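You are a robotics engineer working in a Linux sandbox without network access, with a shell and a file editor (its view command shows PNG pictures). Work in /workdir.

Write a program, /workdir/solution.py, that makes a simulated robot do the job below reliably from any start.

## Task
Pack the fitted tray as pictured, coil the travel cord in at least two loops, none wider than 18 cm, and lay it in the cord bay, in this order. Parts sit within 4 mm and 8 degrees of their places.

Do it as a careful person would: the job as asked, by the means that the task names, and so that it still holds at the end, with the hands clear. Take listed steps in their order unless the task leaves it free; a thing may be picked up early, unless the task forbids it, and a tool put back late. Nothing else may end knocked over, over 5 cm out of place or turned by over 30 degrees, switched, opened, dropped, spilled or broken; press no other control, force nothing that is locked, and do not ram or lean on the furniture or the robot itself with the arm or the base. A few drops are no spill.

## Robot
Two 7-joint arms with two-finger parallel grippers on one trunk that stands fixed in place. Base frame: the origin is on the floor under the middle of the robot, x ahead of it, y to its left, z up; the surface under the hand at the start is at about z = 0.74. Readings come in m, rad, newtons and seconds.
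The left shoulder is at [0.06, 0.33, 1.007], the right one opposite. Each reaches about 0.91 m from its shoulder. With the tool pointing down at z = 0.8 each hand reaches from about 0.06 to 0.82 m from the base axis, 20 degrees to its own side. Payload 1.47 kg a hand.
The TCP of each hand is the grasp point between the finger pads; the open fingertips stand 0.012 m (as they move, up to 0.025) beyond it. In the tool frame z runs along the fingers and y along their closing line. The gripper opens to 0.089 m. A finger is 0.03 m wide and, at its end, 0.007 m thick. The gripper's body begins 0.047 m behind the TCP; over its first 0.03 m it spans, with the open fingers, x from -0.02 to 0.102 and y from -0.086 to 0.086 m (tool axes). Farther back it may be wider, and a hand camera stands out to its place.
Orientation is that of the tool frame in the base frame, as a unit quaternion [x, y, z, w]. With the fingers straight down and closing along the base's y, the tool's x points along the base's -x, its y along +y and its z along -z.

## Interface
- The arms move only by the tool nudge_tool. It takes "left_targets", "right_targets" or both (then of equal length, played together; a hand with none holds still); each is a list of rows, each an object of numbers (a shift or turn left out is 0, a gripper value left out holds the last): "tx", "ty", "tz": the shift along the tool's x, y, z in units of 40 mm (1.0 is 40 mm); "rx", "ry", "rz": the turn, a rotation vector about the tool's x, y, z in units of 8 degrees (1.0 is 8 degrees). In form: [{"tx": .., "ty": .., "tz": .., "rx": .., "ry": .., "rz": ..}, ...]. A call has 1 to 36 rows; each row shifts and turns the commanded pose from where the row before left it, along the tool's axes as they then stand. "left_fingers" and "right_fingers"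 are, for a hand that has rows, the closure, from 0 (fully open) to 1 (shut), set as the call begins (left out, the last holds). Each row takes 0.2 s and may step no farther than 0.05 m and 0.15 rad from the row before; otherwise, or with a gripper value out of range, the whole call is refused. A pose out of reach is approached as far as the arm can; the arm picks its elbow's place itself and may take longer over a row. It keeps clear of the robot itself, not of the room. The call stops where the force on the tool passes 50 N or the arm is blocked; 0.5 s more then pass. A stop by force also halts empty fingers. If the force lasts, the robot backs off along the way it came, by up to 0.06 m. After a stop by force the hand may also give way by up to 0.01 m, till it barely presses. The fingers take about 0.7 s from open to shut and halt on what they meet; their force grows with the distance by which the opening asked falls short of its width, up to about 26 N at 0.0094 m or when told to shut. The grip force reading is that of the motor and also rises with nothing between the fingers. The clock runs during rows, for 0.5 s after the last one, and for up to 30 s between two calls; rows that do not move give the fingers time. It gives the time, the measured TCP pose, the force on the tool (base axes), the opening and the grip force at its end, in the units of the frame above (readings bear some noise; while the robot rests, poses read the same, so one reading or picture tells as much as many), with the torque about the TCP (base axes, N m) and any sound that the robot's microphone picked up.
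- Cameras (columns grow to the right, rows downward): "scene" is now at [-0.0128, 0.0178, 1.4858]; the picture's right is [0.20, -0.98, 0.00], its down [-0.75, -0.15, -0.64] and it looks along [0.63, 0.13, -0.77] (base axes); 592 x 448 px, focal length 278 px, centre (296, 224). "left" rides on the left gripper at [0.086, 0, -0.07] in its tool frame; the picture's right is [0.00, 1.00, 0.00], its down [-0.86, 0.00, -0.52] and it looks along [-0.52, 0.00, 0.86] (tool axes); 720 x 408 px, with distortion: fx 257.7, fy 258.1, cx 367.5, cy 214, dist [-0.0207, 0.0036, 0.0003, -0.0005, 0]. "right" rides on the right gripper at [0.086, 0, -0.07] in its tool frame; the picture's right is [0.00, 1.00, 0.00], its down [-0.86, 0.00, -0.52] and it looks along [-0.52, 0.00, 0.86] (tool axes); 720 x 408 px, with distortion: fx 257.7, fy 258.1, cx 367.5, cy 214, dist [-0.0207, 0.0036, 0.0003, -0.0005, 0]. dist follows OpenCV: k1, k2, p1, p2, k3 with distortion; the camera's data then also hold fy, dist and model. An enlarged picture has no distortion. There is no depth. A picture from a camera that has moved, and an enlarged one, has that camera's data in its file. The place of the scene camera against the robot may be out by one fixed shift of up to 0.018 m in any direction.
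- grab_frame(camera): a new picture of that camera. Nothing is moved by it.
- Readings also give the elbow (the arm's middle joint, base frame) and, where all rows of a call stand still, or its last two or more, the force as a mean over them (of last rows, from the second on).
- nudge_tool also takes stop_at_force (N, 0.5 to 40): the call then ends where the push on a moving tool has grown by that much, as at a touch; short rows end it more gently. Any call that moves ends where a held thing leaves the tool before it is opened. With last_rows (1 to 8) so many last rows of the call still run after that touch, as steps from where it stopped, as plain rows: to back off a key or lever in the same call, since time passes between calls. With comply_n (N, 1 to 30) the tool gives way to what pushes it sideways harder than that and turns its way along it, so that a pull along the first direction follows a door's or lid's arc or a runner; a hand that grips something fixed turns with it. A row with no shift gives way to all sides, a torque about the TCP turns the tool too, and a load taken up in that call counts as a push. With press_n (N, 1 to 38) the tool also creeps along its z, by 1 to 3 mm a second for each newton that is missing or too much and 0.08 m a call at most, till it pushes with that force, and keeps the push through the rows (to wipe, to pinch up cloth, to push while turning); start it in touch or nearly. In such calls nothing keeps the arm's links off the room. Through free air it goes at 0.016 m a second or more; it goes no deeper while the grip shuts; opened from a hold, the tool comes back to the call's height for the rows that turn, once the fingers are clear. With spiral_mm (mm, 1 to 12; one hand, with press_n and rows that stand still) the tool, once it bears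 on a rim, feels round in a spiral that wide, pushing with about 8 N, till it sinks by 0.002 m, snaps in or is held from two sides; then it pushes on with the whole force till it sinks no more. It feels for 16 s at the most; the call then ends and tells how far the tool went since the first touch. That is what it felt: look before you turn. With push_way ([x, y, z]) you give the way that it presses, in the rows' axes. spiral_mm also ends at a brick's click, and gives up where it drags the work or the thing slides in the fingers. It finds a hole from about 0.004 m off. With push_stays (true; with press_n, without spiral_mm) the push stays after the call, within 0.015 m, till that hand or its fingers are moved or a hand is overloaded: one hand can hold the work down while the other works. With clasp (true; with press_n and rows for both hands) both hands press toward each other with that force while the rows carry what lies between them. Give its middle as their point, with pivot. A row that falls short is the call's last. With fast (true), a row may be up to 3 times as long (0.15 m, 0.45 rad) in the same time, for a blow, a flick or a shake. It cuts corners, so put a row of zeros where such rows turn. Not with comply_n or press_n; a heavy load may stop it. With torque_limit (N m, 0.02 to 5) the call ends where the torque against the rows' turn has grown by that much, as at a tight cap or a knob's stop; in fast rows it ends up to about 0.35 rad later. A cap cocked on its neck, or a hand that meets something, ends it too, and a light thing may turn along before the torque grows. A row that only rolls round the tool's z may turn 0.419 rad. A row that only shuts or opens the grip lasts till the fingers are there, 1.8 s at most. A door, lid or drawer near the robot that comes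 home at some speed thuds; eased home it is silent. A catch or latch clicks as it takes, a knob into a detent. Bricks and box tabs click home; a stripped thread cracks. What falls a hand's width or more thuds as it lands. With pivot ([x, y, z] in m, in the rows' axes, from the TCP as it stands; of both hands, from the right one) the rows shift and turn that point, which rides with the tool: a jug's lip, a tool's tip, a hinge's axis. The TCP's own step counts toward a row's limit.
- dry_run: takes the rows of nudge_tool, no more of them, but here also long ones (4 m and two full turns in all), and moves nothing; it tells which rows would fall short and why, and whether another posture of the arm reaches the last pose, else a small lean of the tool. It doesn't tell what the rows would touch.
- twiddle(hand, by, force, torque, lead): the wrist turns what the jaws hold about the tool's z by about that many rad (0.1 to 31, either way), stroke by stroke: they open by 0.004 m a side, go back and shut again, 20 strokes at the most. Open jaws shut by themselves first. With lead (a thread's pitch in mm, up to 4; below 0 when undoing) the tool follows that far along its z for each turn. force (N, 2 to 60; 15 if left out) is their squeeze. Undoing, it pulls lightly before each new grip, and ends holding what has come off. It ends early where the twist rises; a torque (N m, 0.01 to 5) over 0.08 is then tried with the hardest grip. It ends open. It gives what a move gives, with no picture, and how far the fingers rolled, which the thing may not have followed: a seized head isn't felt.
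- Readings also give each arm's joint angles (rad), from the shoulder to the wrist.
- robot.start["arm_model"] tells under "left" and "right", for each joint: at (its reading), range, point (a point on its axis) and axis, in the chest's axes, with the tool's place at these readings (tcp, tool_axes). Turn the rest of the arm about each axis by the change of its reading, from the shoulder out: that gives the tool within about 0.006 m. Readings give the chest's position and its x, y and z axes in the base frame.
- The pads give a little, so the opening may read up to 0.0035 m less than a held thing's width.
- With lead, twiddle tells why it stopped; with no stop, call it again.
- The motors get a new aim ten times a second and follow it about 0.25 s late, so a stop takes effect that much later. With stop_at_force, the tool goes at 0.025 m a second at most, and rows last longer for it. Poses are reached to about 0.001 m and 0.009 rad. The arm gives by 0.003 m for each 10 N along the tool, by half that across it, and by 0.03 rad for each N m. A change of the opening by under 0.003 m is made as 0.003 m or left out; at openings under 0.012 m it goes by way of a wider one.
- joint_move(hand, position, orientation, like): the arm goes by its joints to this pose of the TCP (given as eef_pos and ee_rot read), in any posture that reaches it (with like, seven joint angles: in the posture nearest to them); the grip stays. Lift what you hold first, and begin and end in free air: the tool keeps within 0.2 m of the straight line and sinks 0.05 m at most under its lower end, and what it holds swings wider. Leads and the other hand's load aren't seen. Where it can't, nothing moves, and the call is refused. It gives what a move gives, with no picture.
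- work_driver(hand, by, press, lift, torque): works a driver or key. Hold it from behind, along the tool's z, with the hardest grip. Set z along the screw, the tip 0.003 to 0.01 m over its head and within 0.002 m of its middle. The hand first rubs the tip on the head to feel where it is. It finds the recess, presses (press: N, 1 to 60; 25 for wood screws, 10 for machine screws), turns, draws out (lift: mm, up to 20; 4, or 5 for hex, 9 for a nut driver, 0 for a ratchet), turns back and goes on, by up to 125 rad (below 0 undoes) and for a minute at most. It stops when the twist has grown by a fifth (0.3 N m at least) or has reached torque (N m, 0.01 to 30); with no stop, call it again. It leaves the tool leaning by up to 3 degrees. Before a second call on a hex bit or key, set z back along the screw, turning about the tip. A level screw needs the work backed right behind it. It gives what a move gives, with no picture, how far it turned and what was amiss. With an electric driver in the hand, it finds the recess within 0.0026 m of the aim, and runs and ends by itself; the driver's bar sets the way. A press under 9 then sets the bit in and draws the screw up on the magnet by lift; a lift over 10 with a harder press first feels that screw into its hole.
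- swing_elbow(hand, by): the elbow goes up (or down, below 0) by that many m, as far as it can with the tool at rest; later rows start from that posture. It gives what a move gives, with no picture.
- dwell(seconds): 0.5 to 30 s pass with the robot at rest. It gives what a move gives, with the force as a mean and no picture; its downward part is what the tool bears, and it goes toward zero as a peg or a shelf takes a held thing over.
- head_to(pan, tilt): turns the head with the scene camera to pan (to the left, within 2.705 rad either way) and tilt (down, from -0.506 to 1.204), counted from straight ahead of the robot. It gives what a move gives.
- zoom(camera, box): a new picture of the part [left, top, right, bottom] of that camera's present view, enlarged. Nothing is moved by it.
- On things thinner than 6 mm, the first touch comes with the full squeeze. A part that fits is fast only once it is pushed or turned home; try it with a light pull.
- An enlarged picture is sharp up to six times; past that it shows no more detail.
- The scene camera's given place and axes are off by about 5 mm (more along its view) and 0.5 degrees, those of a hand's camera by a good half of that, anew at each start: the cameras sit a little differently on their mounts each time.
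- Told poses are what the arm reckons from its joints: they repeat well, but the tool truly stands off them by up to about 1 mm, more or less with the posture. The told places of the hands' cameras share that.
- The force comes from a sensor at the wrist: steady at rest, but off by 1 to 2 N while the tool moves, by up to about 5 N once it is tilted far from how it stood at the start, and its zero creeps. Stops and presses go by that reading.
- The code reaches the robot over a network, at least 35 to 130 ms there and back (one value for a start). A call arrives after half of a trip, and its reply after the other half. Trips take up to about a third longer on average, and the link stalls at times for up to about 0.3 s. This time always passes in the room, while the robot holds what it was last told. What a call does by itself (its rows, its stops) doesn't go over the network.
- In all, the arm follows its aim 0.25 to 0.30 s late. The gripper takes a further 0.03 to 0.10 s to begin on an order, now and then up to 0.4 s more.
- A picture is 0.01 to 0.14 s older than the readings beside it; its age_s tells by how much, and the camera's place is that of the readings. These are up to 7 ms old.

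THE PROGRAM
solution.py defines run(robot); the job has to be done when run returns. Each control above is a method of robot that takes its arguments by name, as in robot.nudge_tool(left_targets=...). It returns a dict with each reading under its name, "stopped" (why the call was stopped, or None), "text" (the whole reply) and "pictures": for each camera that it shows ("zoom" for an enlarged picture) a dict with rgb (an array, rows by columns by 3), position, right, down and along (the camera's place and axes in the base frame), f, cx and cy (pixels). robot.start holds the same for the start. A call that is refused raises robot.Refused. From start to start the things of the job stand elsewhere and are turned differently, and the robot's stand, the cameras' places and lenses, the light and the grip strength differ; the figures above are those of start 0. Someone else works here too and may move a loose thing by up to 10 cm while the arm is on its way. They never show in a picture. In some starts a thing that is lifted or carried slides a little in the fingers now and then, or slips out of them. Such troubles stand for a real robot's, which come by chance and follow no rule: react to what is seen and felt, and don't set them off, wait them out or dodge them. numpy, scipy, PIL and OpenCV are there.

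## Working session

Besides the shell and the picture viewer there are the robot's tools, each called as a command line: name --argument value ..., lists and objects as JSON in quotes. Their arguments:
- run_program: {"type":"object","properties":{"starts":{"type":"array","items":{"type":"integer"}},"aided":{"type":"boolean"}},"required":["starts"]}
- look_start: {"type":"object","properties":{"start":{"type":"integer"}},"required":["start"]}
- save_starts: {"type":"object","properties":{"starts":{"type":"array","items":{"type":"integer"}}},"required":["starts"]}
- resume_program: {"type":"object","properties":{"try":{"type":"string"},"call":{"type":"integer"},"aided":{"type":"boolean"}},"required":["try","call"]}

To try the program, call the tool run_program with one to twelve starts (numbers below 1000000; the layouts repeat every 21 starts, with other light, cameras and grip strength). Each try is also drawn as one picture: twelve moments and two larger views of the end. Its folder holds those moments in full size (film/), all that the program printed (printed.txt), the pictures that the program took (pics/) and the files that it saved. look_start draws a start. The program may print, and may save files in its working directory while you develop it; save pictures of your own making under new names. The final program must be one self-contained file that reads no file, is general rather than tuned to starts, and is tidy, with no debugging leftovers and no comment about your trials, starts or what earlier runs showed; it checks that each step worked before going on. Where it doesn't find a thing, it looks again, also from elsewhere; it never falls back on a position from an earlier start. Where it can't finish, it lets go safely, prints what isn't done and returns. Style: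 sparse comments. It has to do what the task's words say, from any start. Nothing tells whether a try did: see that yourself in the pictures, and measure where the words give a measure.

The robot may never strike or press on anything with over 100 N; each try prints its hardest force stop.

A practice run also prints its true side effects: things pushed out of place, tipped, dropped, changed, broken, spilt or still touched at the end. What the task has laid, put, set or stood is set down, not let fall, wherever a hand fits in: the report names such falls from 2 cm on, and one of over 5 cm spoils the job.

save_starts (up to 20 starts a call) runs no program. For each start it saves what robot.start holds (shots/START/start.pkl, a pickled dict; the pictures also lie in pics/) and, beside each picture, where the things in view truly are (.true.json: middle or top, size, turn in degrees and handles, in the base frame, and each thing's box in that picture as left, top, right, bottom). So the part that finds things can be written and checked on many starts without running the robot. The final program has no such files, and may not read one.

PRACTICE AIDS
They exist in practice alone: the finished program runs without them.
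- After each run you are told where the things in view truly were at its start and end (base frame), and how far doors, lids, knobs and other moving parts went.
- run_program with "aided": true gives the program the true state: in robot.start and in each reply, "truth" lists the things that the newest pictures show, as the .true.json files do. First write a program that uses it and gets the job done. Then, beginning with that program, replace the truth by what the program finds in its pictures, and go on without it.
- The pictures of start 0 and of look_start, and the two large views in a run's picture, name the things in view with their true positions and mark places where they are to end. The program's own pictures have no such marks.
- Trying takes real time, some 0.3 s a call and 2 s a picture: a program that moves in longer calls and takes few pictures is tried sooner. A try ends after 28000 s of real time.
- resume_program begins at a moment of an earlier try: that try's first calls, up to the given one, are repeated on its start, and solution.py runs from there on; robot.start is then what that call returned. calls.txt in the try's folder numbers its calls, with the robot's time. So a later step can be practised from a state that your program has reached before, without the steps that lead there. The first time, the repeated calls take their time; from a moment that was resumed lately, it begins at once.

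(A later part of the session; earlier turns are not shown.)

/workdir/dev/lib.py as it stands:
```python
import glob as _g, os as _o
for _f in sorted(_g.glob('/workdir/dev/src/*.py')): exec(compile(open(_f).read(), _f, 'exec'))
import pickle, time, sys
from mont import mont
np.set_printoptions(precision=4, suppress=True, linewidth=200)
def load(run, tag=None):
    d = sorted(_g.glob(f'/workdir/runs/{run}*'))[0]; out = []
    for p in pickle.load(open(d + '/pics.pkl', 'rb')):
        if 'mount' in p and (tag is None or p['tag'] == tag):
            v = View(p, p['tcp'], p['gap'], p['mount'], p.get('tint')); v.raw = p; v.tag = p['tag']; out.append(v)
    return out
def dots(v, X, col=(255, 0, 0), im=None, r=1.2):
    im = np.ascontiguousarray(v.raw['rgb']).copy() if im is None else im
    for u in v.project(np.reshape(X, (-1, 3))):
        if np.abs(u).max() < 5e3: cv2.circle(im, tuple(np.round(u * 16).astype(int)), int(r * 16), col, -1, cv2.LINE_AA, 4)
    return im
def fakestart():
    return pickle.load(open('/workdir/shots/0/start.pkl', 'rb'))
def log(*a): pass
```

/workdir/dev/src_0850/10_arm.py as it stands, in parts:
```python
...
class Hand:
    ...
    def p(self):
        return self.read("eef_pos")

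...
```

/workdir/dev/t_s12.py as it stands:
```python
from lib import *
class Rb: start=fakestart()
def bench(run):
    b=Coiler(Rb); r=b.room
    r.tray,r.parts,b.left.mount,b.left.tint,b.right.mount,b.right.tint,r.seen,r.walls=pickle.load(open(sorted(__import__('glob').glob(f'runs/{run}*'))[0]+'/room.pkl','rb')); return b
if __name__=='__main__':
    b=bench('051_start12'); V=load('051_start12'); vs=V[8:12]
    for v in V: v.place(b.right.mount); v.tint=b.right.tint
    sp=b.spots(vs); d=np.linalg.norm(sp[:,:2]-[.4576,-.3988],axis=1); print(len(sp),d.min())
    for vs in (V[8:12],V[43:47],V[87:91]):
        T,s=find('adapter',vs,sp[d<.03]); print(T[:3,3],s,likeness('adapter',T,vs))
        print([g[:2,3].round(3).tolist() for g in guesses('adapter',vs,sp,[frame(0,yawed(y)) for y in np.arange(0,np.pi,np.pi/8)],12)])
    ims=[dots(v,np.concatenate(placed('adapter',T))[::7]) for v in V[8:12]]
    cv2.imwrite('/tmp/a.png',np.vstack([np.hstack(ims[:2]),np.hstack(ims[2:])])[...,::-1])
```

run_program --starts '[25,26,27,28,29,30,31,32,33,34,35,36]' --aided true

```text
start 25: the program ran to its end; ended at 1174 s after 647 calls; force stops 0; side effects: none; picture: runs/055_start25/film.png
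truly, at the start (base frame, m): blue travel dryer middle [0.781, 0.403, 0.761], turned -92.0 degrees; diffuser bowl middle [0.88, -0.361, 0.768], turned -34.0 degrees; styling nozzle middle [0.568, -0.386, 0.767], turned -30.0 degrees; plug adapter middle [0.682, -0.306, 0.76], turned -17.0 degrees; heat spray middle [0.744, -0.415, 0.775], turned -62.0 degrees; round brush middle [0.748, -0.27, 0.755], turned -91.0 degrees; heat spray cap middle [0.588, -0.256, 0.752], turned -99.0 degrees; travel cord middle [0.561, 0.208, 0.743]; cord bay top [0.636, -0.038, 0.745], turned -90.0 degrees; travel dryer plug middle [0.515, -0.273, 0.748], turned -180.0 degrees; lint filter middle [0.55, -0.49, 0.749], turned -90.0 degrees; motor carrier middle [0.65, -0.48, 0.752], turned -90.0 degrees; filter cap middle [0.55, -0.58, 0.752], turned -90.0 degrees; fitted tray middle [0.675, 0.06, 0.762], turned -90.0 degrees
truly, at the end (base frame, m): blue travel dryer middle [0.648, 0.146, 0.781], turned -89.0 degrees; diffuser bowl middle [0.684, 0.107, 0.773], turned -1.0 degrees; styling nozzle middle [0.767, 0.209, 0.772], turned -90.0 degrees; plug adapter middle [0.765, 0.142, 0.765], turned -90.0 degrees; heat spray middle [0.767, 0.087, 0.78], turned -32.0 degrees; round brush middle [0.76, -0.036, 0.761], turned -90.0 degrees; heat spray cap middle [0.767, 0.087, 0.807], turned -70.0 degrees; travel cord middle [0.477, -0.273, 0.758]; cord bay top [0.636, -0.039, 0.745], turned -90.0 degrees; travel dryer plug middle [0.48, -0.352, 0.748], turned 122.0 degrees; lint filter middle [0.547, -0.487, 0.749], turned -86.0 degrees; filter cap middle [0.55, -0.58, 0.752], turned -90.0 degrees
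the cord does not lie coiled in its bay
the plug has been moved
the grip on the plug is wrong
the plug has been moved
the grip on the plug is wrong
Stopped because the cord is not coiled in its bay. Not done: cord

start 26: the program ran to its end; ended at 1063 s after 575 calls; force stops 0; side effects: none; picture: runs/055_start26/film.png
truly, at the start (base frame, m): blue travel dryer middle [0.781, 0.403, 0.761], turned -92.0 degrees; diffuser bowl middle [0.768, -0.321, 0.768], turned 85.0 degrees; styling nozzle middle [0.672, -0.244, 0.767], turned -92.0 degrees; plug adapter middle [0.589, -0.185, 0.76], turned -22.0 degrees; heat spray middle [0.655, -0.326, 0.775], turned 130.0 degrees; round brush middle [0.869, -0.265, 0.755], turned -75.0 degrees; heat spray cap middle [0.419, -0.399, 0.752], turned -164.0 degrees; travel cord middle [0.561, 0.208, 0.743]; cord bay top [0.636, -0.038, 0.745], turned -90.0 degrees; fitted tray middle [0.675, 0.06, 0.762], turned -90.0 degrees; travel dryer plug middle [0.515, -0.273, 0.748], turned -180.0 degrees; lint filter middle [0.55, -0.49, 0.749], turned -90.0 degrees
truly, at the end (base frame, m): blue travel dryer middle [0.681, 0.054, 0.781], turned -107.0 degrees; diffuser bowl middle [0.707, 0.003, 0.773], turned 81.0 degrees; styling nozzle middle [0.812, 0.076, 0.772], turned -107.0 degrees; plug adapter middle [0.795, 0.016, 0.765], turned -107.0 degrees; heat spray middle [0.795, -0.029, 0.774], turned 140.0 degrees; round brush middle [0.749, -0.135, 0.768], turned -108.0 degrees; heat spray cap middle [0.816, -0.016, 0.786], turned -115.0 degrees; travel cord middle [0.608, -0.128, 0.757]; cord bay top [0.618, -0.124, 0.745], turned -107.0 degrees; lint filter middle [0.55, -0.49, 0.749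], turned -90.0 degrees; filter cap middle [0.55, -0.58, 0.752], turned -90.0 degrees
the cord does not lie coiled in its bay
the cord slipped out of the fingers
the grip on the plug is wrong
the grip on the plug is wrong
the grip on the plug is wrong
Stopped because the cord is not coiled in its bay. Not done: cord

start 27: the program ran to its end; ended at 843 s after 459 calls; force stops 0; side effects: none; picture: runs/055_start27/film.png
truly, at the start (base frame, m): blue travel dryer middle [0.731, 0.453, 0.761], turned -92.0 degrees; diffuser bowl middle [0.549, -0.151, 0.768], turned -70.0 degrees; styling nozzle middle [0.921, -0.183, 0.767], turned -130.0 degrees; plug adapter middle [0.396, -0.276, 0.76], turned 6.0 degrees; heat spray middle [0.603, -0.252, 0.775], turned 179.0 degrees; round brush middle [0.754, -0.233, 0.755], turned -89.0 degrees; heat spray cap middle [0.623, -0.361, 0.752], turned -149.0 degrees; travel cord middle [0.511, 0.258, 0.743]; cord bay top [0.586, 0.012, 0.745], turned -90.0 degrees; travel dryer plug middle [0.465, -0.223, 0.748], turned -180.0 degrees; motor carrier middle [0.6, -0.43, 0.752], turned -90.0 degrees; lint filter middle [0.5, -0.44, 0.749], turned -90.0 degrees; mica sleeve middle [0.7, -0.44, 0.771], turned -90.0 degrees; filter cap middle [0.5, -0.53, 0.752], turned -90.0 degrees; fan rotor middle [0.6, -0.53, 0.753], turned -90.0 degrees; fitted tray middle [0.625, 0.11, 0.762], turned -90.0 degrees
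truly, at the end (base frame, m): blue travel dryer middle [0.596, 0.196, 0.781], turned -88.0 degrees; diffuser bowl middle [0.634, 0.157, 0.773], turned -70.0 degrees; styling nozzle middle [0.715, 0.258, 0.772], turned -90.0 degrees; plug adapter middle [0.714, 0.193, 0.765], turned 90.0 degrees; heat spray middle [0.715, 0.135, 0.78], turned 149.0 degrees; round brush middle [0.708, 0.01, 0.76], turned -90.0 degrees; heat spray cap middle [0.715, 0.135, 0.807], turned -164.0 degrees; travel cord middle [0.574, 0.002, 0.753]; cord bay top [0.585, 0.01, 0.745], turned -90.0 degrees; lint filter middle [0.5, -0.44, 0.749], turned -90.0 degrees; filter cap middle [0.5, -0.53, 0.752], turned -90.0 degrees; motor carrier middle [0.6, -0.43, 0.752], turned -90.0 degrees; fan rotor middle [0.6, -0.53, 0.753], turned -90.0 degrees
there is no way for the nozzle
The tray is packed and the cord is coiled in its bay.

start 28: the program ran to its end; ended at 1032 s after 585 calls; force stops 0; side effects: none; picture: runs/055_start28/film.png
truly, at the start (base frame, m): blue travel dryer middle [0.731, 0.453, 0.761], turned -92.0 degrees; diffuser bowl middle [0.67, -0.222, 0.768], turned -88.0 degrees; styling nozzle middle [0.897, -0.21, 0.767], turned 29.0 degrees; plug adapter middle [0.424, -0.366, 0.76], turned -84.0 degrees; heat spray middle [0.534, -0.162, 0.775], turned -32.0 degrees; round brush middle [0.768, -0.198, 0.755], turned -91.0 degrees; heat spray cap middle [0.403, -0.157, 0.752], turned -163.0 degrees; travel cord middle [0.511, 0.258, 0.743]; cord bay top [0.586, 0.012, 0.745], turned -90.0 degrees; travel dryer plug middle [0.465, -0.223, 0.748], turned -180.0 degrees; fitted tray middle [0.625, 0.11, 0.762], turned -90.0 degrees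; lint filter middle [0.5, -0.44, 0.749], turned -90.0 degrees; motor carrier middle [0.6, -0.43, 0.752], turned -90.0 degrees
truly, at the end (base frame, m): blue travel dryer middle [0.596, 0.182, 0.781], turned -85.0 degrees; diffuser bowl middle [0.638, 0.145, 0.773], turned -70.0 degrees; styling nozzle middle [0.712, 0.252, 0.772], turned 93.0 degrees; plug adapter middle [0.716, 0.185, 0.765], turned -87.0 degrees; heat spray middle [0.719, 0.128, 0.78], turned -31.0 degrees; round brush middle [0.72, 0.003, 0.761], turned -87.0 degrees; heat spray cap middle [0.719, 0.128, 0.807], turned -162.0 degrees; travel cord middle [0.578, -0.08, 0.772]; cord bay top [0.595, -0.003, 0.745], turned -87.0 degrees; lint filter middle [0.5, -0.44, 0.749], turned -90.0 degrees; filter cap middle [0.5, -0.53, 0.752], turned -90.0 degrees; motor carrier middle [0.6, -0.43, 0.752], turned -90.0 degrees; fan rotor middle [0.6, -0.53, 0.753], turned -90.0 degrees
the cap has been moved
the cord does not lie coiled in its bay
the grip on the plug is wrong
the grip on the plug is wrong
the grip on the plug is wrong
the grip on the plug is wrong
Stopped because the cord is not coiled in its bay. Not done: cord

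start 29: the program ran to its end; ended at 1053 s after 600 calls; force stops 0; side effects: none; picture: runs/055_start29/film.png
truly, at the start (base frame, m): blue travel dryer middle [0.731, 0.403, 0.761], turned -92.0 degrees; diffuser bowl middle [0.659, -0.245, 0.768], turned 88.0 degrees; styling nozzle middle [0.829, -0.227, 0.767], turned 167.0 degrees; plug adapter middle [0.547, -0.178, 0.76], turned -80.0 degrees; heat spray middle [0.556, -0.372, 0.775], turned -35.0 degrees; round brush middle [0.759, -0.255, 0.755], turned -90.0 degrees; heat spray cap middle [0.727, -0.39, 0.752], turned 15.0 degrees; travel cord middle [0.511, 0.208, 0.743]; cord bay top [0.586, -0.038, 0.745], turned -90.0 degrees; travel dryer plug middle [0.465, -0.273, 0.748], turned -180.0 degrees; lint filter middle [0.5, -0.49, 0.749], turned -90.0 degrees; motor carrier middle [0.6, -0.48, 0.752], turned -90.0 degrees; filter cap middle [0.5, -0.58, 0.752], turned -90.0 degrees; mica sleeve middle [0.7, -0.49, 0.771], turned -90.0 degrees; fitted tray middle [0.625, 0.06, 0.762], turned -90.0 degrees; fan rotor middle [0.6, -0.58, 0.753], turned -90.0 degrees
truly, at the end (base frame, m): blue travel dryer middle [0.592, 0.145, 0.781], turned -92.0 degrees; diffuser bowl middle [0.632, 0.103, 0.773], turned 83.0 degrees; styling nozzle middle [0.711, 0.205, 0.772], turned -94.0 degrees; plug adapter middle [0.712, 0.138, 0.765], turned -90.0 degrees; heat spray middle [0.712, 0.082, 0.78], turned -37.0 degrees; round brush middle [0.709, -0.042, 0.761], turned -90.0 degrees; heat spray cap middle [0.712, 0.082, 0.807], turned 113.0 degrees; travel cord middle [0.469, -0.006, 0.775]; cord bay top [0.582, -0.044, 0.745], turned -90.0 degrees; lint filter middle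 [0.5, -0.49, 0.749], turned -90.0 degrees; filter cap middle [0.5, -0.58, 0.752], turned -90.0 degrees; motor carrier middle [0.6, -0.48, 0.752], turned -90.0 degrees; fan rotor middle [0.6, -0.58, 0.753], turned -90.0 degrees; travel dryer plug middle [0.547, 0.047, 0.763], turned 12.0 degrees
the cap has been moved
the cord does not lie coiled in its bay
the plug has been moved
the plug has been moved
the grip on the plug is wrong
the grip on the plug is wrong
Stopped because the cord is not coiled in its bay. Not done: cord

start 30: the program ran to its end; ended at 1099 s after 621 calls; force stops 0; side effects: none; picture: runs/055_start30/film.png
truly, at the start (base frame, m): blue travel dryer middle [0.731, 0.403, 0.761], turned -92.0 degrees; diffuser bowl middle [0.861, -0.263, 0.768], turned -149.0 degrees; styling nozzle middle [0.675, -0.192, 0.767], turned -114.0 degrees; plug adapter middle [0.529, -0.22, 0.76], turned -123.0 degrees; heat spray middle [0.624, -0.301, 0.775], turned 94.0 degrees; round brush middle [0.764, -0.264, 0.755], turned -88.0 degrees; heat spray cap middle [0.651, -0.375, 0.752], turned -50.0 degrees; travel cord middle [0.511, 0.208, 0.743]; cord bay top [0.586, -0.038, 0.745], turned -90.0 degrees; travel dryer plug middle [0.465, -0.273, 0.748], turned -180.0 degrees; fitted tray middle [0.625, 0.06, 0.762], turned -90.0 degrees; lint filter middle [0.5, -0.49, 0.749], turned -90.0 degrees
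truly, at the end (base frame, m): blue travel dryer middle [0.612, 0.018, 0.781], turned -112.0 degrees; diffuser bowl middle [0.632, -0.033, 0.773], turned -138.0 degrees; styling nozzle middle [0.747, 0.027, 0.772], turned -114.0 degrees; plug adapter middle [0.72, -0.031, 0.765], turned -113.0 degrees; heat spray middle [0.712, -0.073, 0.779], turned 30.0 degrees; round brush middle [0.644, -0.194, 0.76], turned -114.0 degrees; heat spray cap middle [0.728, -0.062, 0.799], turned -74.0 degrees; travel cord middle [0.355, -0.229, 0.757]; cord bay top [0.529, -0.148, 0.745], turned -114.0 degrees; travel dryer plug middle [0.429, -0.35, 0.75], turned -51.0 degrees; lint filter middle [0.5, -0.49, 0.749], turned -90.0 degrees; filter cap middle [0.5, -0.58, 0.752], turned -90.0 degrees; motor carrier middle [0.6, -0.48, 0.752], turned -90.0 degrees; fan rotor middle [0.6, -0.58, 0.753], turned -90.0 degrees
the cord does not lie coiled in its bay
the grip on the plug is wrong
the grip on the plug is wrong
the plug slid through the fingers
the plug is nowhere to be seen
Stopped because the cord is not coiled in its bay. Not done: cord

start 31: the program ran to its end; ended at 917 s after 526 calls; force stops 0; side effects: none; picture: runs/055_start31/film.png
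truly, at the start (base frame, m): blue travel dryer middle [0.731, 0.453, 0.761], turned -92.0 degrees; diffuser bowl middle [0.618, -0.211, 0.768], turned 171.0 degrees; styling nozzle middle [0.914, -0.169, 0.767], turned -166.0 degrees; plug adapter middle [0.529, -0.276, 0.76], turned 6.0 degrees; heat spray middle [0.369, -0.21, 0.775], turned -81.0 degrees; round brush middle [0.736, -0.207, 0.755], turned -87.0 degrees; heat spray cap middle [0.544, -0.343, 0.752], turned -55.0 degrees; travel cord middle [0.511, 0.258, 0.743]; cord bay top [0.586, 0.012, 0.745], turned -90.0 degrees; travel dryer plug middle [0.465, -0.223, 0.748], turned -180.0 degrees; fitted tray middle [0.625, 0.11, 0.762], turned -90.0 degrees; lint filter middle [0.5, -0.44, 0.749], turned -90.0 degrees; motor carrier middle [0.6, -0.43, 0.752], turned -90.0 degrees; packing leaflet middle [0.878, 0.125, 0.873], turned -90.0 degrees; filter cap middle [0.5, -0.53, 0.752], turned -90.0 degrees; mica sleeve middle [0.7, -0.44, 0.771], turned -90.0 degrees
truly, at the end (base frame, m): blue travel dryer middle [0.601, 0.209, 0.781], turned -88.0 degrees; diffuser bowl middle [0.639, 0.171, 0.773], turned -175.0 degrees; styling nozzle middle [0.72, 0.274, 0.772], turned -90.0 degrees; plug adapter middle [0.721, 0.208, 0.765], turned 90.0 degrees; heat spray middle [0.721, 0.151, 0.78], turned -76.0 degrees; round brush middle [0.717, 0.026, 0.761], turned -90.0 degrees; heat spray cap middle [0.721, 0.151, 0.807], turned -26.0 degrees; travel cord middle [0.582, 0.002, 0.753]; cord bay top [0.592, 0.024, 0.745], turned -90.0 degrees; lint filter middle [0.5, -0.44, 0.749], turned -90.0 degrees; filter cap middle [0.5, -0.53, 0.752], turned -90.0 degrees; motor carrier middle [0.6, -0.43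, 0.752], turned -90.0 degrees; fan rotor middle [0.6, -0.53, 0.753], turned -90.0 degrees
the cord does not lie coiled in its bay
the hand with the cord was stopped in row 3 (right hand): the held thing left the tool; the commanded pose is now the measured one
the grip on the plug is wrong
the grip on the plug is wrong
the plug has been moved
Stopped because the cord is not coiled in its bay. Not done: cord

start 32: the program ran to its end; ended at 967 s after 534 calls; force stops 0; side effects: none; picture: runs/055_start32/film.png
truly, at the start (base frame, m): blue travel dryer middle [0.781, 0.403, 0.761], turned -92.0 degrees; diffuser bowl middle [0.634, -0.249, 0.768], turned 3.0 degrees; styling nozzle middle [0.747, -0.175, 0.767], turned -87.0 degrees; plug adapter middle [0.902, -0.194, 0.76], turned 40.0 degrees; heat spray middle [0.497, -0.353, 0.775], turned -110.0 degrees; round brush middle [0.817, -0.302, 0.755], turned -101.0 degrees; heat spray cap middle [0.689, -0.367, 0.752], turned -67.0 degrees; travel cord middle [0.561, 0.208, 0.743]; cord bay top [0.636, -0.038, 0.745], turned -90.0 degrees; travel dryer plug middle [0.515, -0.273, 0.748], turned -180.0 degrees; lint filter middle [0.55, -0.49, 0.749], turned -90.0 degrees; fitted tray middle [0.675, 0.06, 0.762], turned -90.0 degrees
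truly, at the end (base frame, m): blue travel dryer middle [0.646, 0.144, 0.781], turned -89.0 degrees; diffuser bowl middle [0.684, 0.103, 0.773], turned 18.0 degrees; styling nozzle middle [0.762, 0.204, 0.772], turned -94.0 degrees; plug adapter middle [0.763, 0.141, 0.765], turned -90.0 degrees; heat spray middle [0.764, 0.083, 0.78], turned -113.0 degrees; round brush middle [0.76, -0.041, 0.761], turned -89.0 degrees; heat spray cap middle [0.764, 0.083, 0.807], turned -68.0 degrees; travel cord middle [0.626, -0.054, 0.753]; cord bay top [0.635, -0.044, 0.745], turned -90.0 degrees; lint filter middle [0.55, -0.49, 0.749], turned -90.0 degrees; filter cap middle [0.55, -0.58, 0.752], turned -90.0 degrees
the plug has been moved
The tray is packed and the cord is coiled in its bay.

start 33: the program ran to its end; ended at 939 s after 535 calls; force stops 0; side effects: none; picture: runs/055_start33/film.png
truly, at the start (base frame, m): blue travel dryer middle [0.731, 0.403, 0.761], turned -92.0 degrees; diffuser bowl middle [0.62, -0.274, 0.768], turned -87.0 degrees; styling nozzle middle [0.833, -0.231, 0.767], turned -122.0 degrees; plug adapter middle [0.457, -0.399, 0.76], turned 71.0 degrees; heat spray middle [0.573, -0.383, 0.775], turned 20.0 degrees; round brush middle [0.759, -0.227, 0.755], turned -92.0 degrees; heat spray cap middle [0.662, -0.194, 0.752], turned 82.0 degrees; travel cord middle [0.511, 0.208, 0.743]; cord bay top [0.586, -0.038, 0.745], turned -90.0 degrees; fitted tray middle [0.625, 0.06, 0.762], turned -90.0 degrees; travel dryer plug middle [0.465, -0.273, 0.748], turned -180.0 degrees; lint filter middle [0.5, -0.49, 0.749], turned -90.0 degrees; motor carrier middle [0.6, -0.48, 0.752], turned -90.0 degrees
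truly, at the end (base frame, m): blue travel dryer middle [0.597, 0.143, 0.781], turned -87.0 degrees; diffuser bowl middle [0.637, 0.105, 0.773], turned -86.0 degrees; styling nozzle middle [0.715, 0.206, 0.772], turned -96.0 degrees; plug adapter middle [0.716, 0.143, 0.765], turned 90.0 degrees; heat spray middle [0.718, 0.086, 0.78], turned 21.0 degrees; round brush middle [0.716, -0.038, 0.761], turned -89.0 degrees; heat spray cap middle [0.718, 0.086, 0.807], turned 99.0 degrees; travel cord middle [0.578, -0.05, 0.752]; cord bay top [0.59, -0.043, 0.745], turned -89.0 degrees; lint filter middle [0.5, -0.49, 0.749], turned -90.0 degrees; filter cap middle [0.5, -0.58, 0.752], turned -90.0 degrees; motor carrier middle [0.6, -0.48, 0.752], turned -90.0 degrees; fan rotor middle [0.6, -0.58, 0.753], turned -90.0 degrees
the cord does not lie coiled in its bay
the grip on the plug is wrong
the grip on the plug is wrong
the grip on the plug is wrong
the grip on the plug is wrong
Stopped because the cord is not coiled in its bay. Not done: cord

start 34: the program ran to its end; ended at 889 s after 493 calls; force stops 1, the hardest at 60 N; side effects: hd heater was pushed out of place; hd sleeve was pushed out of place; picture: runs/055_start34/film.png
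truly, at the start (base frame, m): blue travel dryer middle [0.731, 0.453, 0.761], turned -92.0 degrees; diffuser bowl middle [0.659, -0.323, 0.768], turned 82.0 degrees; styling nozzle middle [0.655, -0.201, 0.767], turned -118.0 degrees; plug adapter middle [0.413, -0.319, 0.76], turned -8.0 degrees; heat spray middle [0.53, -0.355, 0.775], turned 98.0 degrees; round brush middle [0.738, -0.179, 0.755], turned -89.0 degrees; heat spray cap middle [0.845, -0.186, 0.752], turned -34.0 degrees; travel cord middle [0.511, 0.258, 0.743]; cord bay top [0.586, 0.012, 0.745], turned -90.0 degrees; travel dryer plug middle [0.465, -0.223, 0.748], turned -180.0 degrees; fitted tray middle [0.625, 0.11, 0.762], turned -90.0 degrees; lint filter middle [0.5, -0.44, 0.749], turned -90.0 degrees; motor carrier middle [0.6, -0.43, 0.752], turned -90.0 degrees
truly, at the end (base frame, m): blue travel dryer middle [0.627, -0.336, 0.794], turned 173.0 degrees; diffuser bowl middle [0.583, -0.368, 0.791], turned -5.0 degrees; styling nozzle middle [0.671, -0.462, 0.801], turned 170.0 degrees; plug adapter middle [0.607, -0.454, 0.795], turned -8.0 degrees; heat spray middle [0.977, -0.159, 0.754], turned 14.0 degrees; round brush middle [0.429, -0.421, 0.789], turned 171.0 degrees; heat spray cap middle [0.984, -0.186, 0.754], turned -166.0 degrees; travel cord middle [0.438, -0.268, 0.777]; cord bay top [0.446, -0.301, 0.757], turned 171.0 degrees; travel dryer plug middle [0.395, -0.291, 0.775], turned 165.0 degrees; lint filter middle [0.5, -0.44, 0.749], turned -90.0 degrees; filter cap middle [0.5, -0.53, 0.752], turned -90.0 degrees; fitted tray middle [0.537, -0.353, 0.779], turned 171.0 degrees; motor carrier middle [0.6, -0.428, 0.752], turned -89.0 degrees; fan rotor middle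 [0.6, -0.53, 0.753], turned -90.0 degrees
the cord does not lie coiled in its bay
the grip on the plug is wrong
the grip on the plug is wrong
the hand with the cord was stopped in row 26 (right hand): the force on the tool passed its limit at 60 N (the readings are from after the stop); the commanded pose is now the measured one
the right hand cannot get a view
Stopped because the cord is not coiled in its bay. Not done: cord

start 35: the program ran to its end; ended at 1049 s after 600 calls; force stops 0; side effects: none; picture: runs/055_start35/film.png
truly, at the start (base frame, m): blue travel dryer middle [0.731, 0.453, 0.761], turned -92.0 degrees; diffuser bowl middle [0.697, -0.241, 0.768], turned -95.0 degrees; styling nozzle middle [0.57, -0.201, 0.767], turned -123.0 degrees; plug adapter middle [0.551, -0.282, 0.76], turned 26.0 degrees; heat spray middle [0.802, -0.306, 0.775], turned 33.0 degrees; round brush middle [0.858, -0.176, 0.755], turned -58.0 degrees; heat spray cap middle [0.688, -0.364, 0.752], turned -52.0 degrees; travel cord middle [0.511, 0.257, 0.743]; cord bay top [0.586, 0.012, 0.745], turned -90.0 degrees; motor carrier middle [0.6, -0.43, 0.752], turned -90.0 degrees; lint filter middle [0.5, -0.44, 0.749], turned -90.0 degrees; mica sleeve middle [0.7, -0.44, 0.771], turned -90.0 degrees; travel dryer plug middle [0.464, -0.223, 0.748], turned -180.0 degrees; filter cap middle [0.5, -0.53, 0.752], turned -90.0 degrees; fan rotor middle [0.6, -0.53, 0.753], turned -90.0 degrees; heater coil middle [0.7, -0.53, 0.769], turned -90.0 degrees
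truly, at the end (base frame, m): blue travel dryer middle [0.598, 0.195, 0.781], turned -87.0 degrees; diffuser bowl middle [0.638, 0.156, 0.773], turned -79.0 degrees; styling nozzle middle [0.716, 0.258, 0.772], turned -89.0 degrees; plug adapter middle [0.717, 0.195, 0.765], turned 91.0 degrees; heat spray middle [0.719, 0.137, 0.78], turned 50.0 degrees; round brush middle [0.717, 0.012, 0.76], turned -89.0 degrees; heat spray cap middle [0.719, 0.137, 0.807], turned -66.0 degrees; travel cord middle [0.582, -0.003, 0.753]; cord bay top [0.59, 0.009, 0.745], turned -89.0 degrees; lint filter middle [0.5, -0.44, 0.749], turned -90.0 degrees; filter cap middle [0.5, -0.53, 0.752], turned -90.0 degrees; motor carrier middle [0.6, -0.43, 0.752], turned -90.0 degrees; fan rotor middle [0.6, -0.53, 0.753], turned -90.0 degrees
the cord does not lie coiled in its bay
the grip on the plug is wrong
the grip on the plug is wrong
the grip on the plug is wrong
the grip on the plug is wrong
Stopped because the cord is not coiled in its bay. Not done: cord

start 36: the program ran to its end; ended at 854 s after 489 calls; force stops 0; side effects: none; picture: runs/055_start36/film.png
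truly, at the start (base frame, m): blue travel dryer middle [0.731, 0.453, 0.761], turned -92.0 degrees; diffuser bowl middle [0.602, -0.184, 0.768], turned -93.0 degrees; styling nozzle middle [0.875, -0.156, 0.767], turned 63.0 degrees; plug adapter middle [0.458, -0.357, 0.76], turned -66.0 degrees; heat spray middle [0.676, -0.38, 0.775], turned 6.0 degrees; round brush middle [0.753, -0.204, 0.755], turned -97.0 degrees; heat spray cap middle [0.601, -0.287, 0.752], turned -93.0 degrees; travel cord middle [0.511, 0.258, 0.743]; cord bay top [0.586, 0.012, 0.745], turned -90.0 degrees; travel dryer plug middle [0.465, -0.223, 0.748], turned -180.0 degrees; fitted tray middle [0.625, 0.11, 0.762], turned -90.0 degrees; lint filter middle [0.5, -0.44, 0.749], turned -90.0 degrees; motor carrier middle [0.6, -0.43, 0.752], turned -90.0 degrees
truly, at the end (base frame, m): blue travel dryer middle [0.593, 0.196, 0.781], turned -91.0 degrees; diffuser bowl middle [0.633, 0.153, 0.773], turned -93.0 degrees; styling nozzle middle [0.713, 0.253, 0.772], turned 90.0 degrees; plug adapter middle [0.712, 0.189, 0.765], turned -91.0 degrees; heat spray middle [0.713, 0.132, 0.78], turned -9.0 degrees; round brush middle [0.707, 0.008, 0.761], turned -91.0 degrees; heat spray cap middle [0.713, 0.132, 0.807], turned -64.0 degrees; travel cord middle [0.569, -0.006, 0.76]; cord bay top [0.582, 0.007, 0.745], turned -90.0 degrees; lint filter middle [0.5, -0.44, 0.749], turned -90.0 degrees; filter cap middle [0.5, -0.53, 0.752], turned -90.0 degrees; motor carrier middle [0.6, -0.43, 0.752], turned -90.0 degrees; fan rotor middle [0.6, -0.53, 0.753], turned -90.0 degrees
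The tray is packed and the cord is coiled in its bay.
```

```bash
cd /workdir; for s in 25 26 27 28 29 30 31 32 33 34 35 36; do echo -n "$s: "; sed -n '1,/TROUBLE the cord does/p' runs/055_start$s/log.txt | grep -E "^(pinch|lead|coiled|tuck|work|shift)" | sed 's/ #[0-9]*//; s/pinch 0.0/p/; s/work 0.0\([0-9]\{2,3\}\)[0-9]*/w\1/' | tr '\n' ';' | tr -s ' ' | cut -c1-900; echo; done; cat > dev/zv.py <<'E'
from t_s12 import *
import glob
# zv.py RUNS tag [view] : crops round the bay with saved trace
ims=[]; runs=[]
for r in sys.argv[1].split(','): runs+=[x.split('/')[-1] for x in sorted(glob.glob(f'runs/{r}*'))]
tag=sys.argv[2]; k=int(sys.argv[3]) if len(sys.argv)>3 else 0; S=int(sys.argv[4]) if len(sys.argv)>4 else 330
for run in runs:
    P=[p for p in pickle.load(open(f'runs/{run}/pics.pkl','rb')) if p['tag']==tag]
    if not P: continue
    im=np.ascontiguousarray(P[k]['rgb']); H,W=im.shape[:2]; im=im[:int(.8*H),int(W*.5-.45*H):int(W*.5+.45*H)]
    im=cv2.resize((255*(im/255)**.75).astype(np.uint8),(S,S*8//9),interpolation=cv2.INTER_AREA); cv2.putText(im,run[-2:],(4,16),0,.6,(255,0,0),2); ims.append(im)
c=min(4,len(ims))
while len(ims)%c: ims.append(ims[0]*0)
cv2.imwrite('/tmp/a.png',np.vstack([np.hstack(ims[i:i+c]) for i in range(0,len(ims),c)])[...,::-1])
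E
python3 dev/zv.py 055 z0 0 360
```

```text
25: p045 28.0;p045 28.2;lead [25. 21. 60.2] 0.0045;coiled? 0.5 0.08 turns 1.42 [0.2556] z 0.768 0.8 [-0.094 -0.0164 0.7831] out 0.0463 16;

26: p048 21.1;p082 7.0;w14 0.2;p071 7.6;work 0.02 -0.2;p082 17.2;w14 0;p085 9.6;w26 0.3;p071 20.6;work 0.02 -0.3;p075 21.1;w32 0;p061 21.0;w14 0.2;p061 7.6;work 0.02 -0.2;p061 21.0;w14 0;p065 9.5;w26 0.3;p048 21.3;lead [45.7 -2.3 -7.4] 0.0048;coiled? 0.9 0.49 turns 2.18 [0.1548 0.1655] z 0.762 0.784 [-0.0792 -0.1646 0.7458] out 0.0085 84;tuck 84 [ 0. -0.1 0.8 90.1] [0.3247 0.5004 0.3035] 0.0044;coiled? 0.83 0.29 turns 1.85 [0.1631 0.2015] z 0.761 0.83 [-0.0701 -0.0642 0.7455] out 0.0253 41;

27: p048 17.1;w08 0;p048 22.2;p056 5.5;w088 0;p044 27.5;lead [42.9 0.1 -4.9] 0.0044;coiled? 0.89 0.47 turns 2.22 [0.1549 0.1616] z 0.751 0.756 [-0.0617 -0.1734 0.746 ] out 0.0001 37;

28: p044 28.0;p083 12.5;w14 0.2;p083 13.3;work 0.02 -0.2;p06 21.4;w14 0;p08 12.1;w26 0.3;p071 27.8;work 0.02 -0.3;p068 22.8;w32 0;p071 27.8;w14 0.2;p08 18.2;work 0.02 -0.2;p077 19.5;w14 0;p077 21.9;w26 0.3;p071 28.0;work 0.02 -0.3;p071 16.0;w32 0;lead [62.4 43.5 59.7] 0.0071;p044 27.9;lead [19. -9.4 35.3] 0.0044;coiled? 0.72 0.02 turns 0.86 [0.2139 0.1557] z 0.76 0.78 [-0.0756 -0.1612 0.7704] out 0.041 64;

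29: shift [ 0.0117 -0.0211 -0. ];shift [-0.0079 -0.0146 -0. ];p047 27.8;p043 28.0;lead [ 46.4 1.1 -14.1] 0.0043;coiled? 0.4 0.0 turns 0.23 [0.2918] z 0.773 0.795 [-0.1522 -0.0813 0.7462] out 0.0424 80;

30: p048 6.1;w08 0;p048 22.2;p055 3.5;w087 0;p048 27.7;lead [ 47.3 1.4 -13. ] 0.0048;coiled? 0.79 0.29 turns 1.89 [0.149 0.1975] z 0.768 0.826 [-0.0986 -0.0684 0.7455] out 0.024 39;

31: p048 6.9;w08 0;p048 22.3;p052 5.1;w084 0;p044 28.2;lead [58.4 34.5 71. ] 0.0044;coiled? 0.82 0.31 turns 1.98 [0.1451 0.1966] z 0.763 0.827 [-0.108 -0.1093 0.7581] out 0.0294 39;tuck 39 [ 0.1 -0.2 0.8 104.9] [-0.2 -0.1 6. ] 0.0;coiled? 0.79 0.23 turns 1.13 [0.2143] z 0.761 0.823 [ 0.0183 -0.1728 0.7466] out 0.0333 40;

32: p069 1.6;w14 0.2;p048 20.9;p045 21.4;lead [46.5 1.3 -4.7] 0.0045;coiled? 0.88 0.52 turns 2.31 [0.1496 0.1615] z 0.752 0.76 [-0.0452 -0.1712 0.7487] out 0.0002 57;

33: p043 27.7;p043 28.1;lead [49.1 1.3 -9.8] 0.0043;coiled? 0.88 0.57 turns 2.23 [0.1581 0.1543] z 0.757 0.785 [-0.0507 -0.1719 0.75 ] out 0.0071 80;tuck 80 [ 0. -0.1 0.8 92. ] [-0.2912 0.4665 0.0856] 0.004;coiled? 0.79 0.22 turns 1.13 [0.2119] z 0.762 0.829 [ 0.013 -0.1751 0.7479] out 0.0283 39;

34: p049 7.4;w081 0;p049 23.0;p043 27.8;lead [57.9 33. 66.2] 0.0043;coiled? 0.78 0.11 turns 1.76 [0.2278] z 0.764 0.795 [-0.0247 0.0072 0.7851] out 0.0338 82;

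35: shift [ 0.0075 -0.0188 -0. ];shift [-0.0135 -0.0118 -0. ];p048 27.3;p06 15.6;w14 0.2;p048 27.4;lead [ 47.9 1.2 -12.3] 0.0043;coiled? 0.89 0.46 turns 2.26 [0.1616 0.1608] z 0.761 0.78 [-0.0681 -0.1667 0.757 ] out 0.014 81;tuck 81 [ 0.1 -0.1 0.8 88.4] [-0.2077 -0.1486 0.2856] 0.0048;coiled? 0.72 0.11 turns 1.62 [0.2257] z 0.767 0.795 [ 0.0163 -0.057 0.7489] out 0.0276 36;

36: p049 28.1;p049 7.4;w081 0;p046 24.2;lead [50.3 0.7 -8.1] 0.0046;coiled? 0.87 0.5 turns 2.15 [0.1621 0.177 ] z 0.767 0.79 [-0.0905 -0.1586 0.7504] out 0.0192 74;tuck 74 [-0. -0.2 0.8 1. ] [0.2069 0.1458 0.0856] 0.0056;coiled? 0.91 0.52 turns 2.21 [0.162 0.1504] z 0.765 0.783 [-0.0705 -0.1597 0.7484] out 0.006 56;tuck 56 [-0.1 -0.1 0.8 93.4] [ 0.0347 -0.0548 0.0856] 0.0046;coiled? 0.89 0.53 turns 2.19 [0.1582 0.1657] z 0.761 0.794 [-0.0867 -0.1572 0.751 ] out 0.0079 58;tuck 58 [-0.1 -0.1 0.8 96.3] [ 0.0187 -0.8275 0.0856] 0.0038;coiled? 0.9 0.51 turns 2.25 [0.1594 0.1607] z 0.76 0.783 [-0.0765 -0.1619 0.749 ] out 0.0034 14;
```

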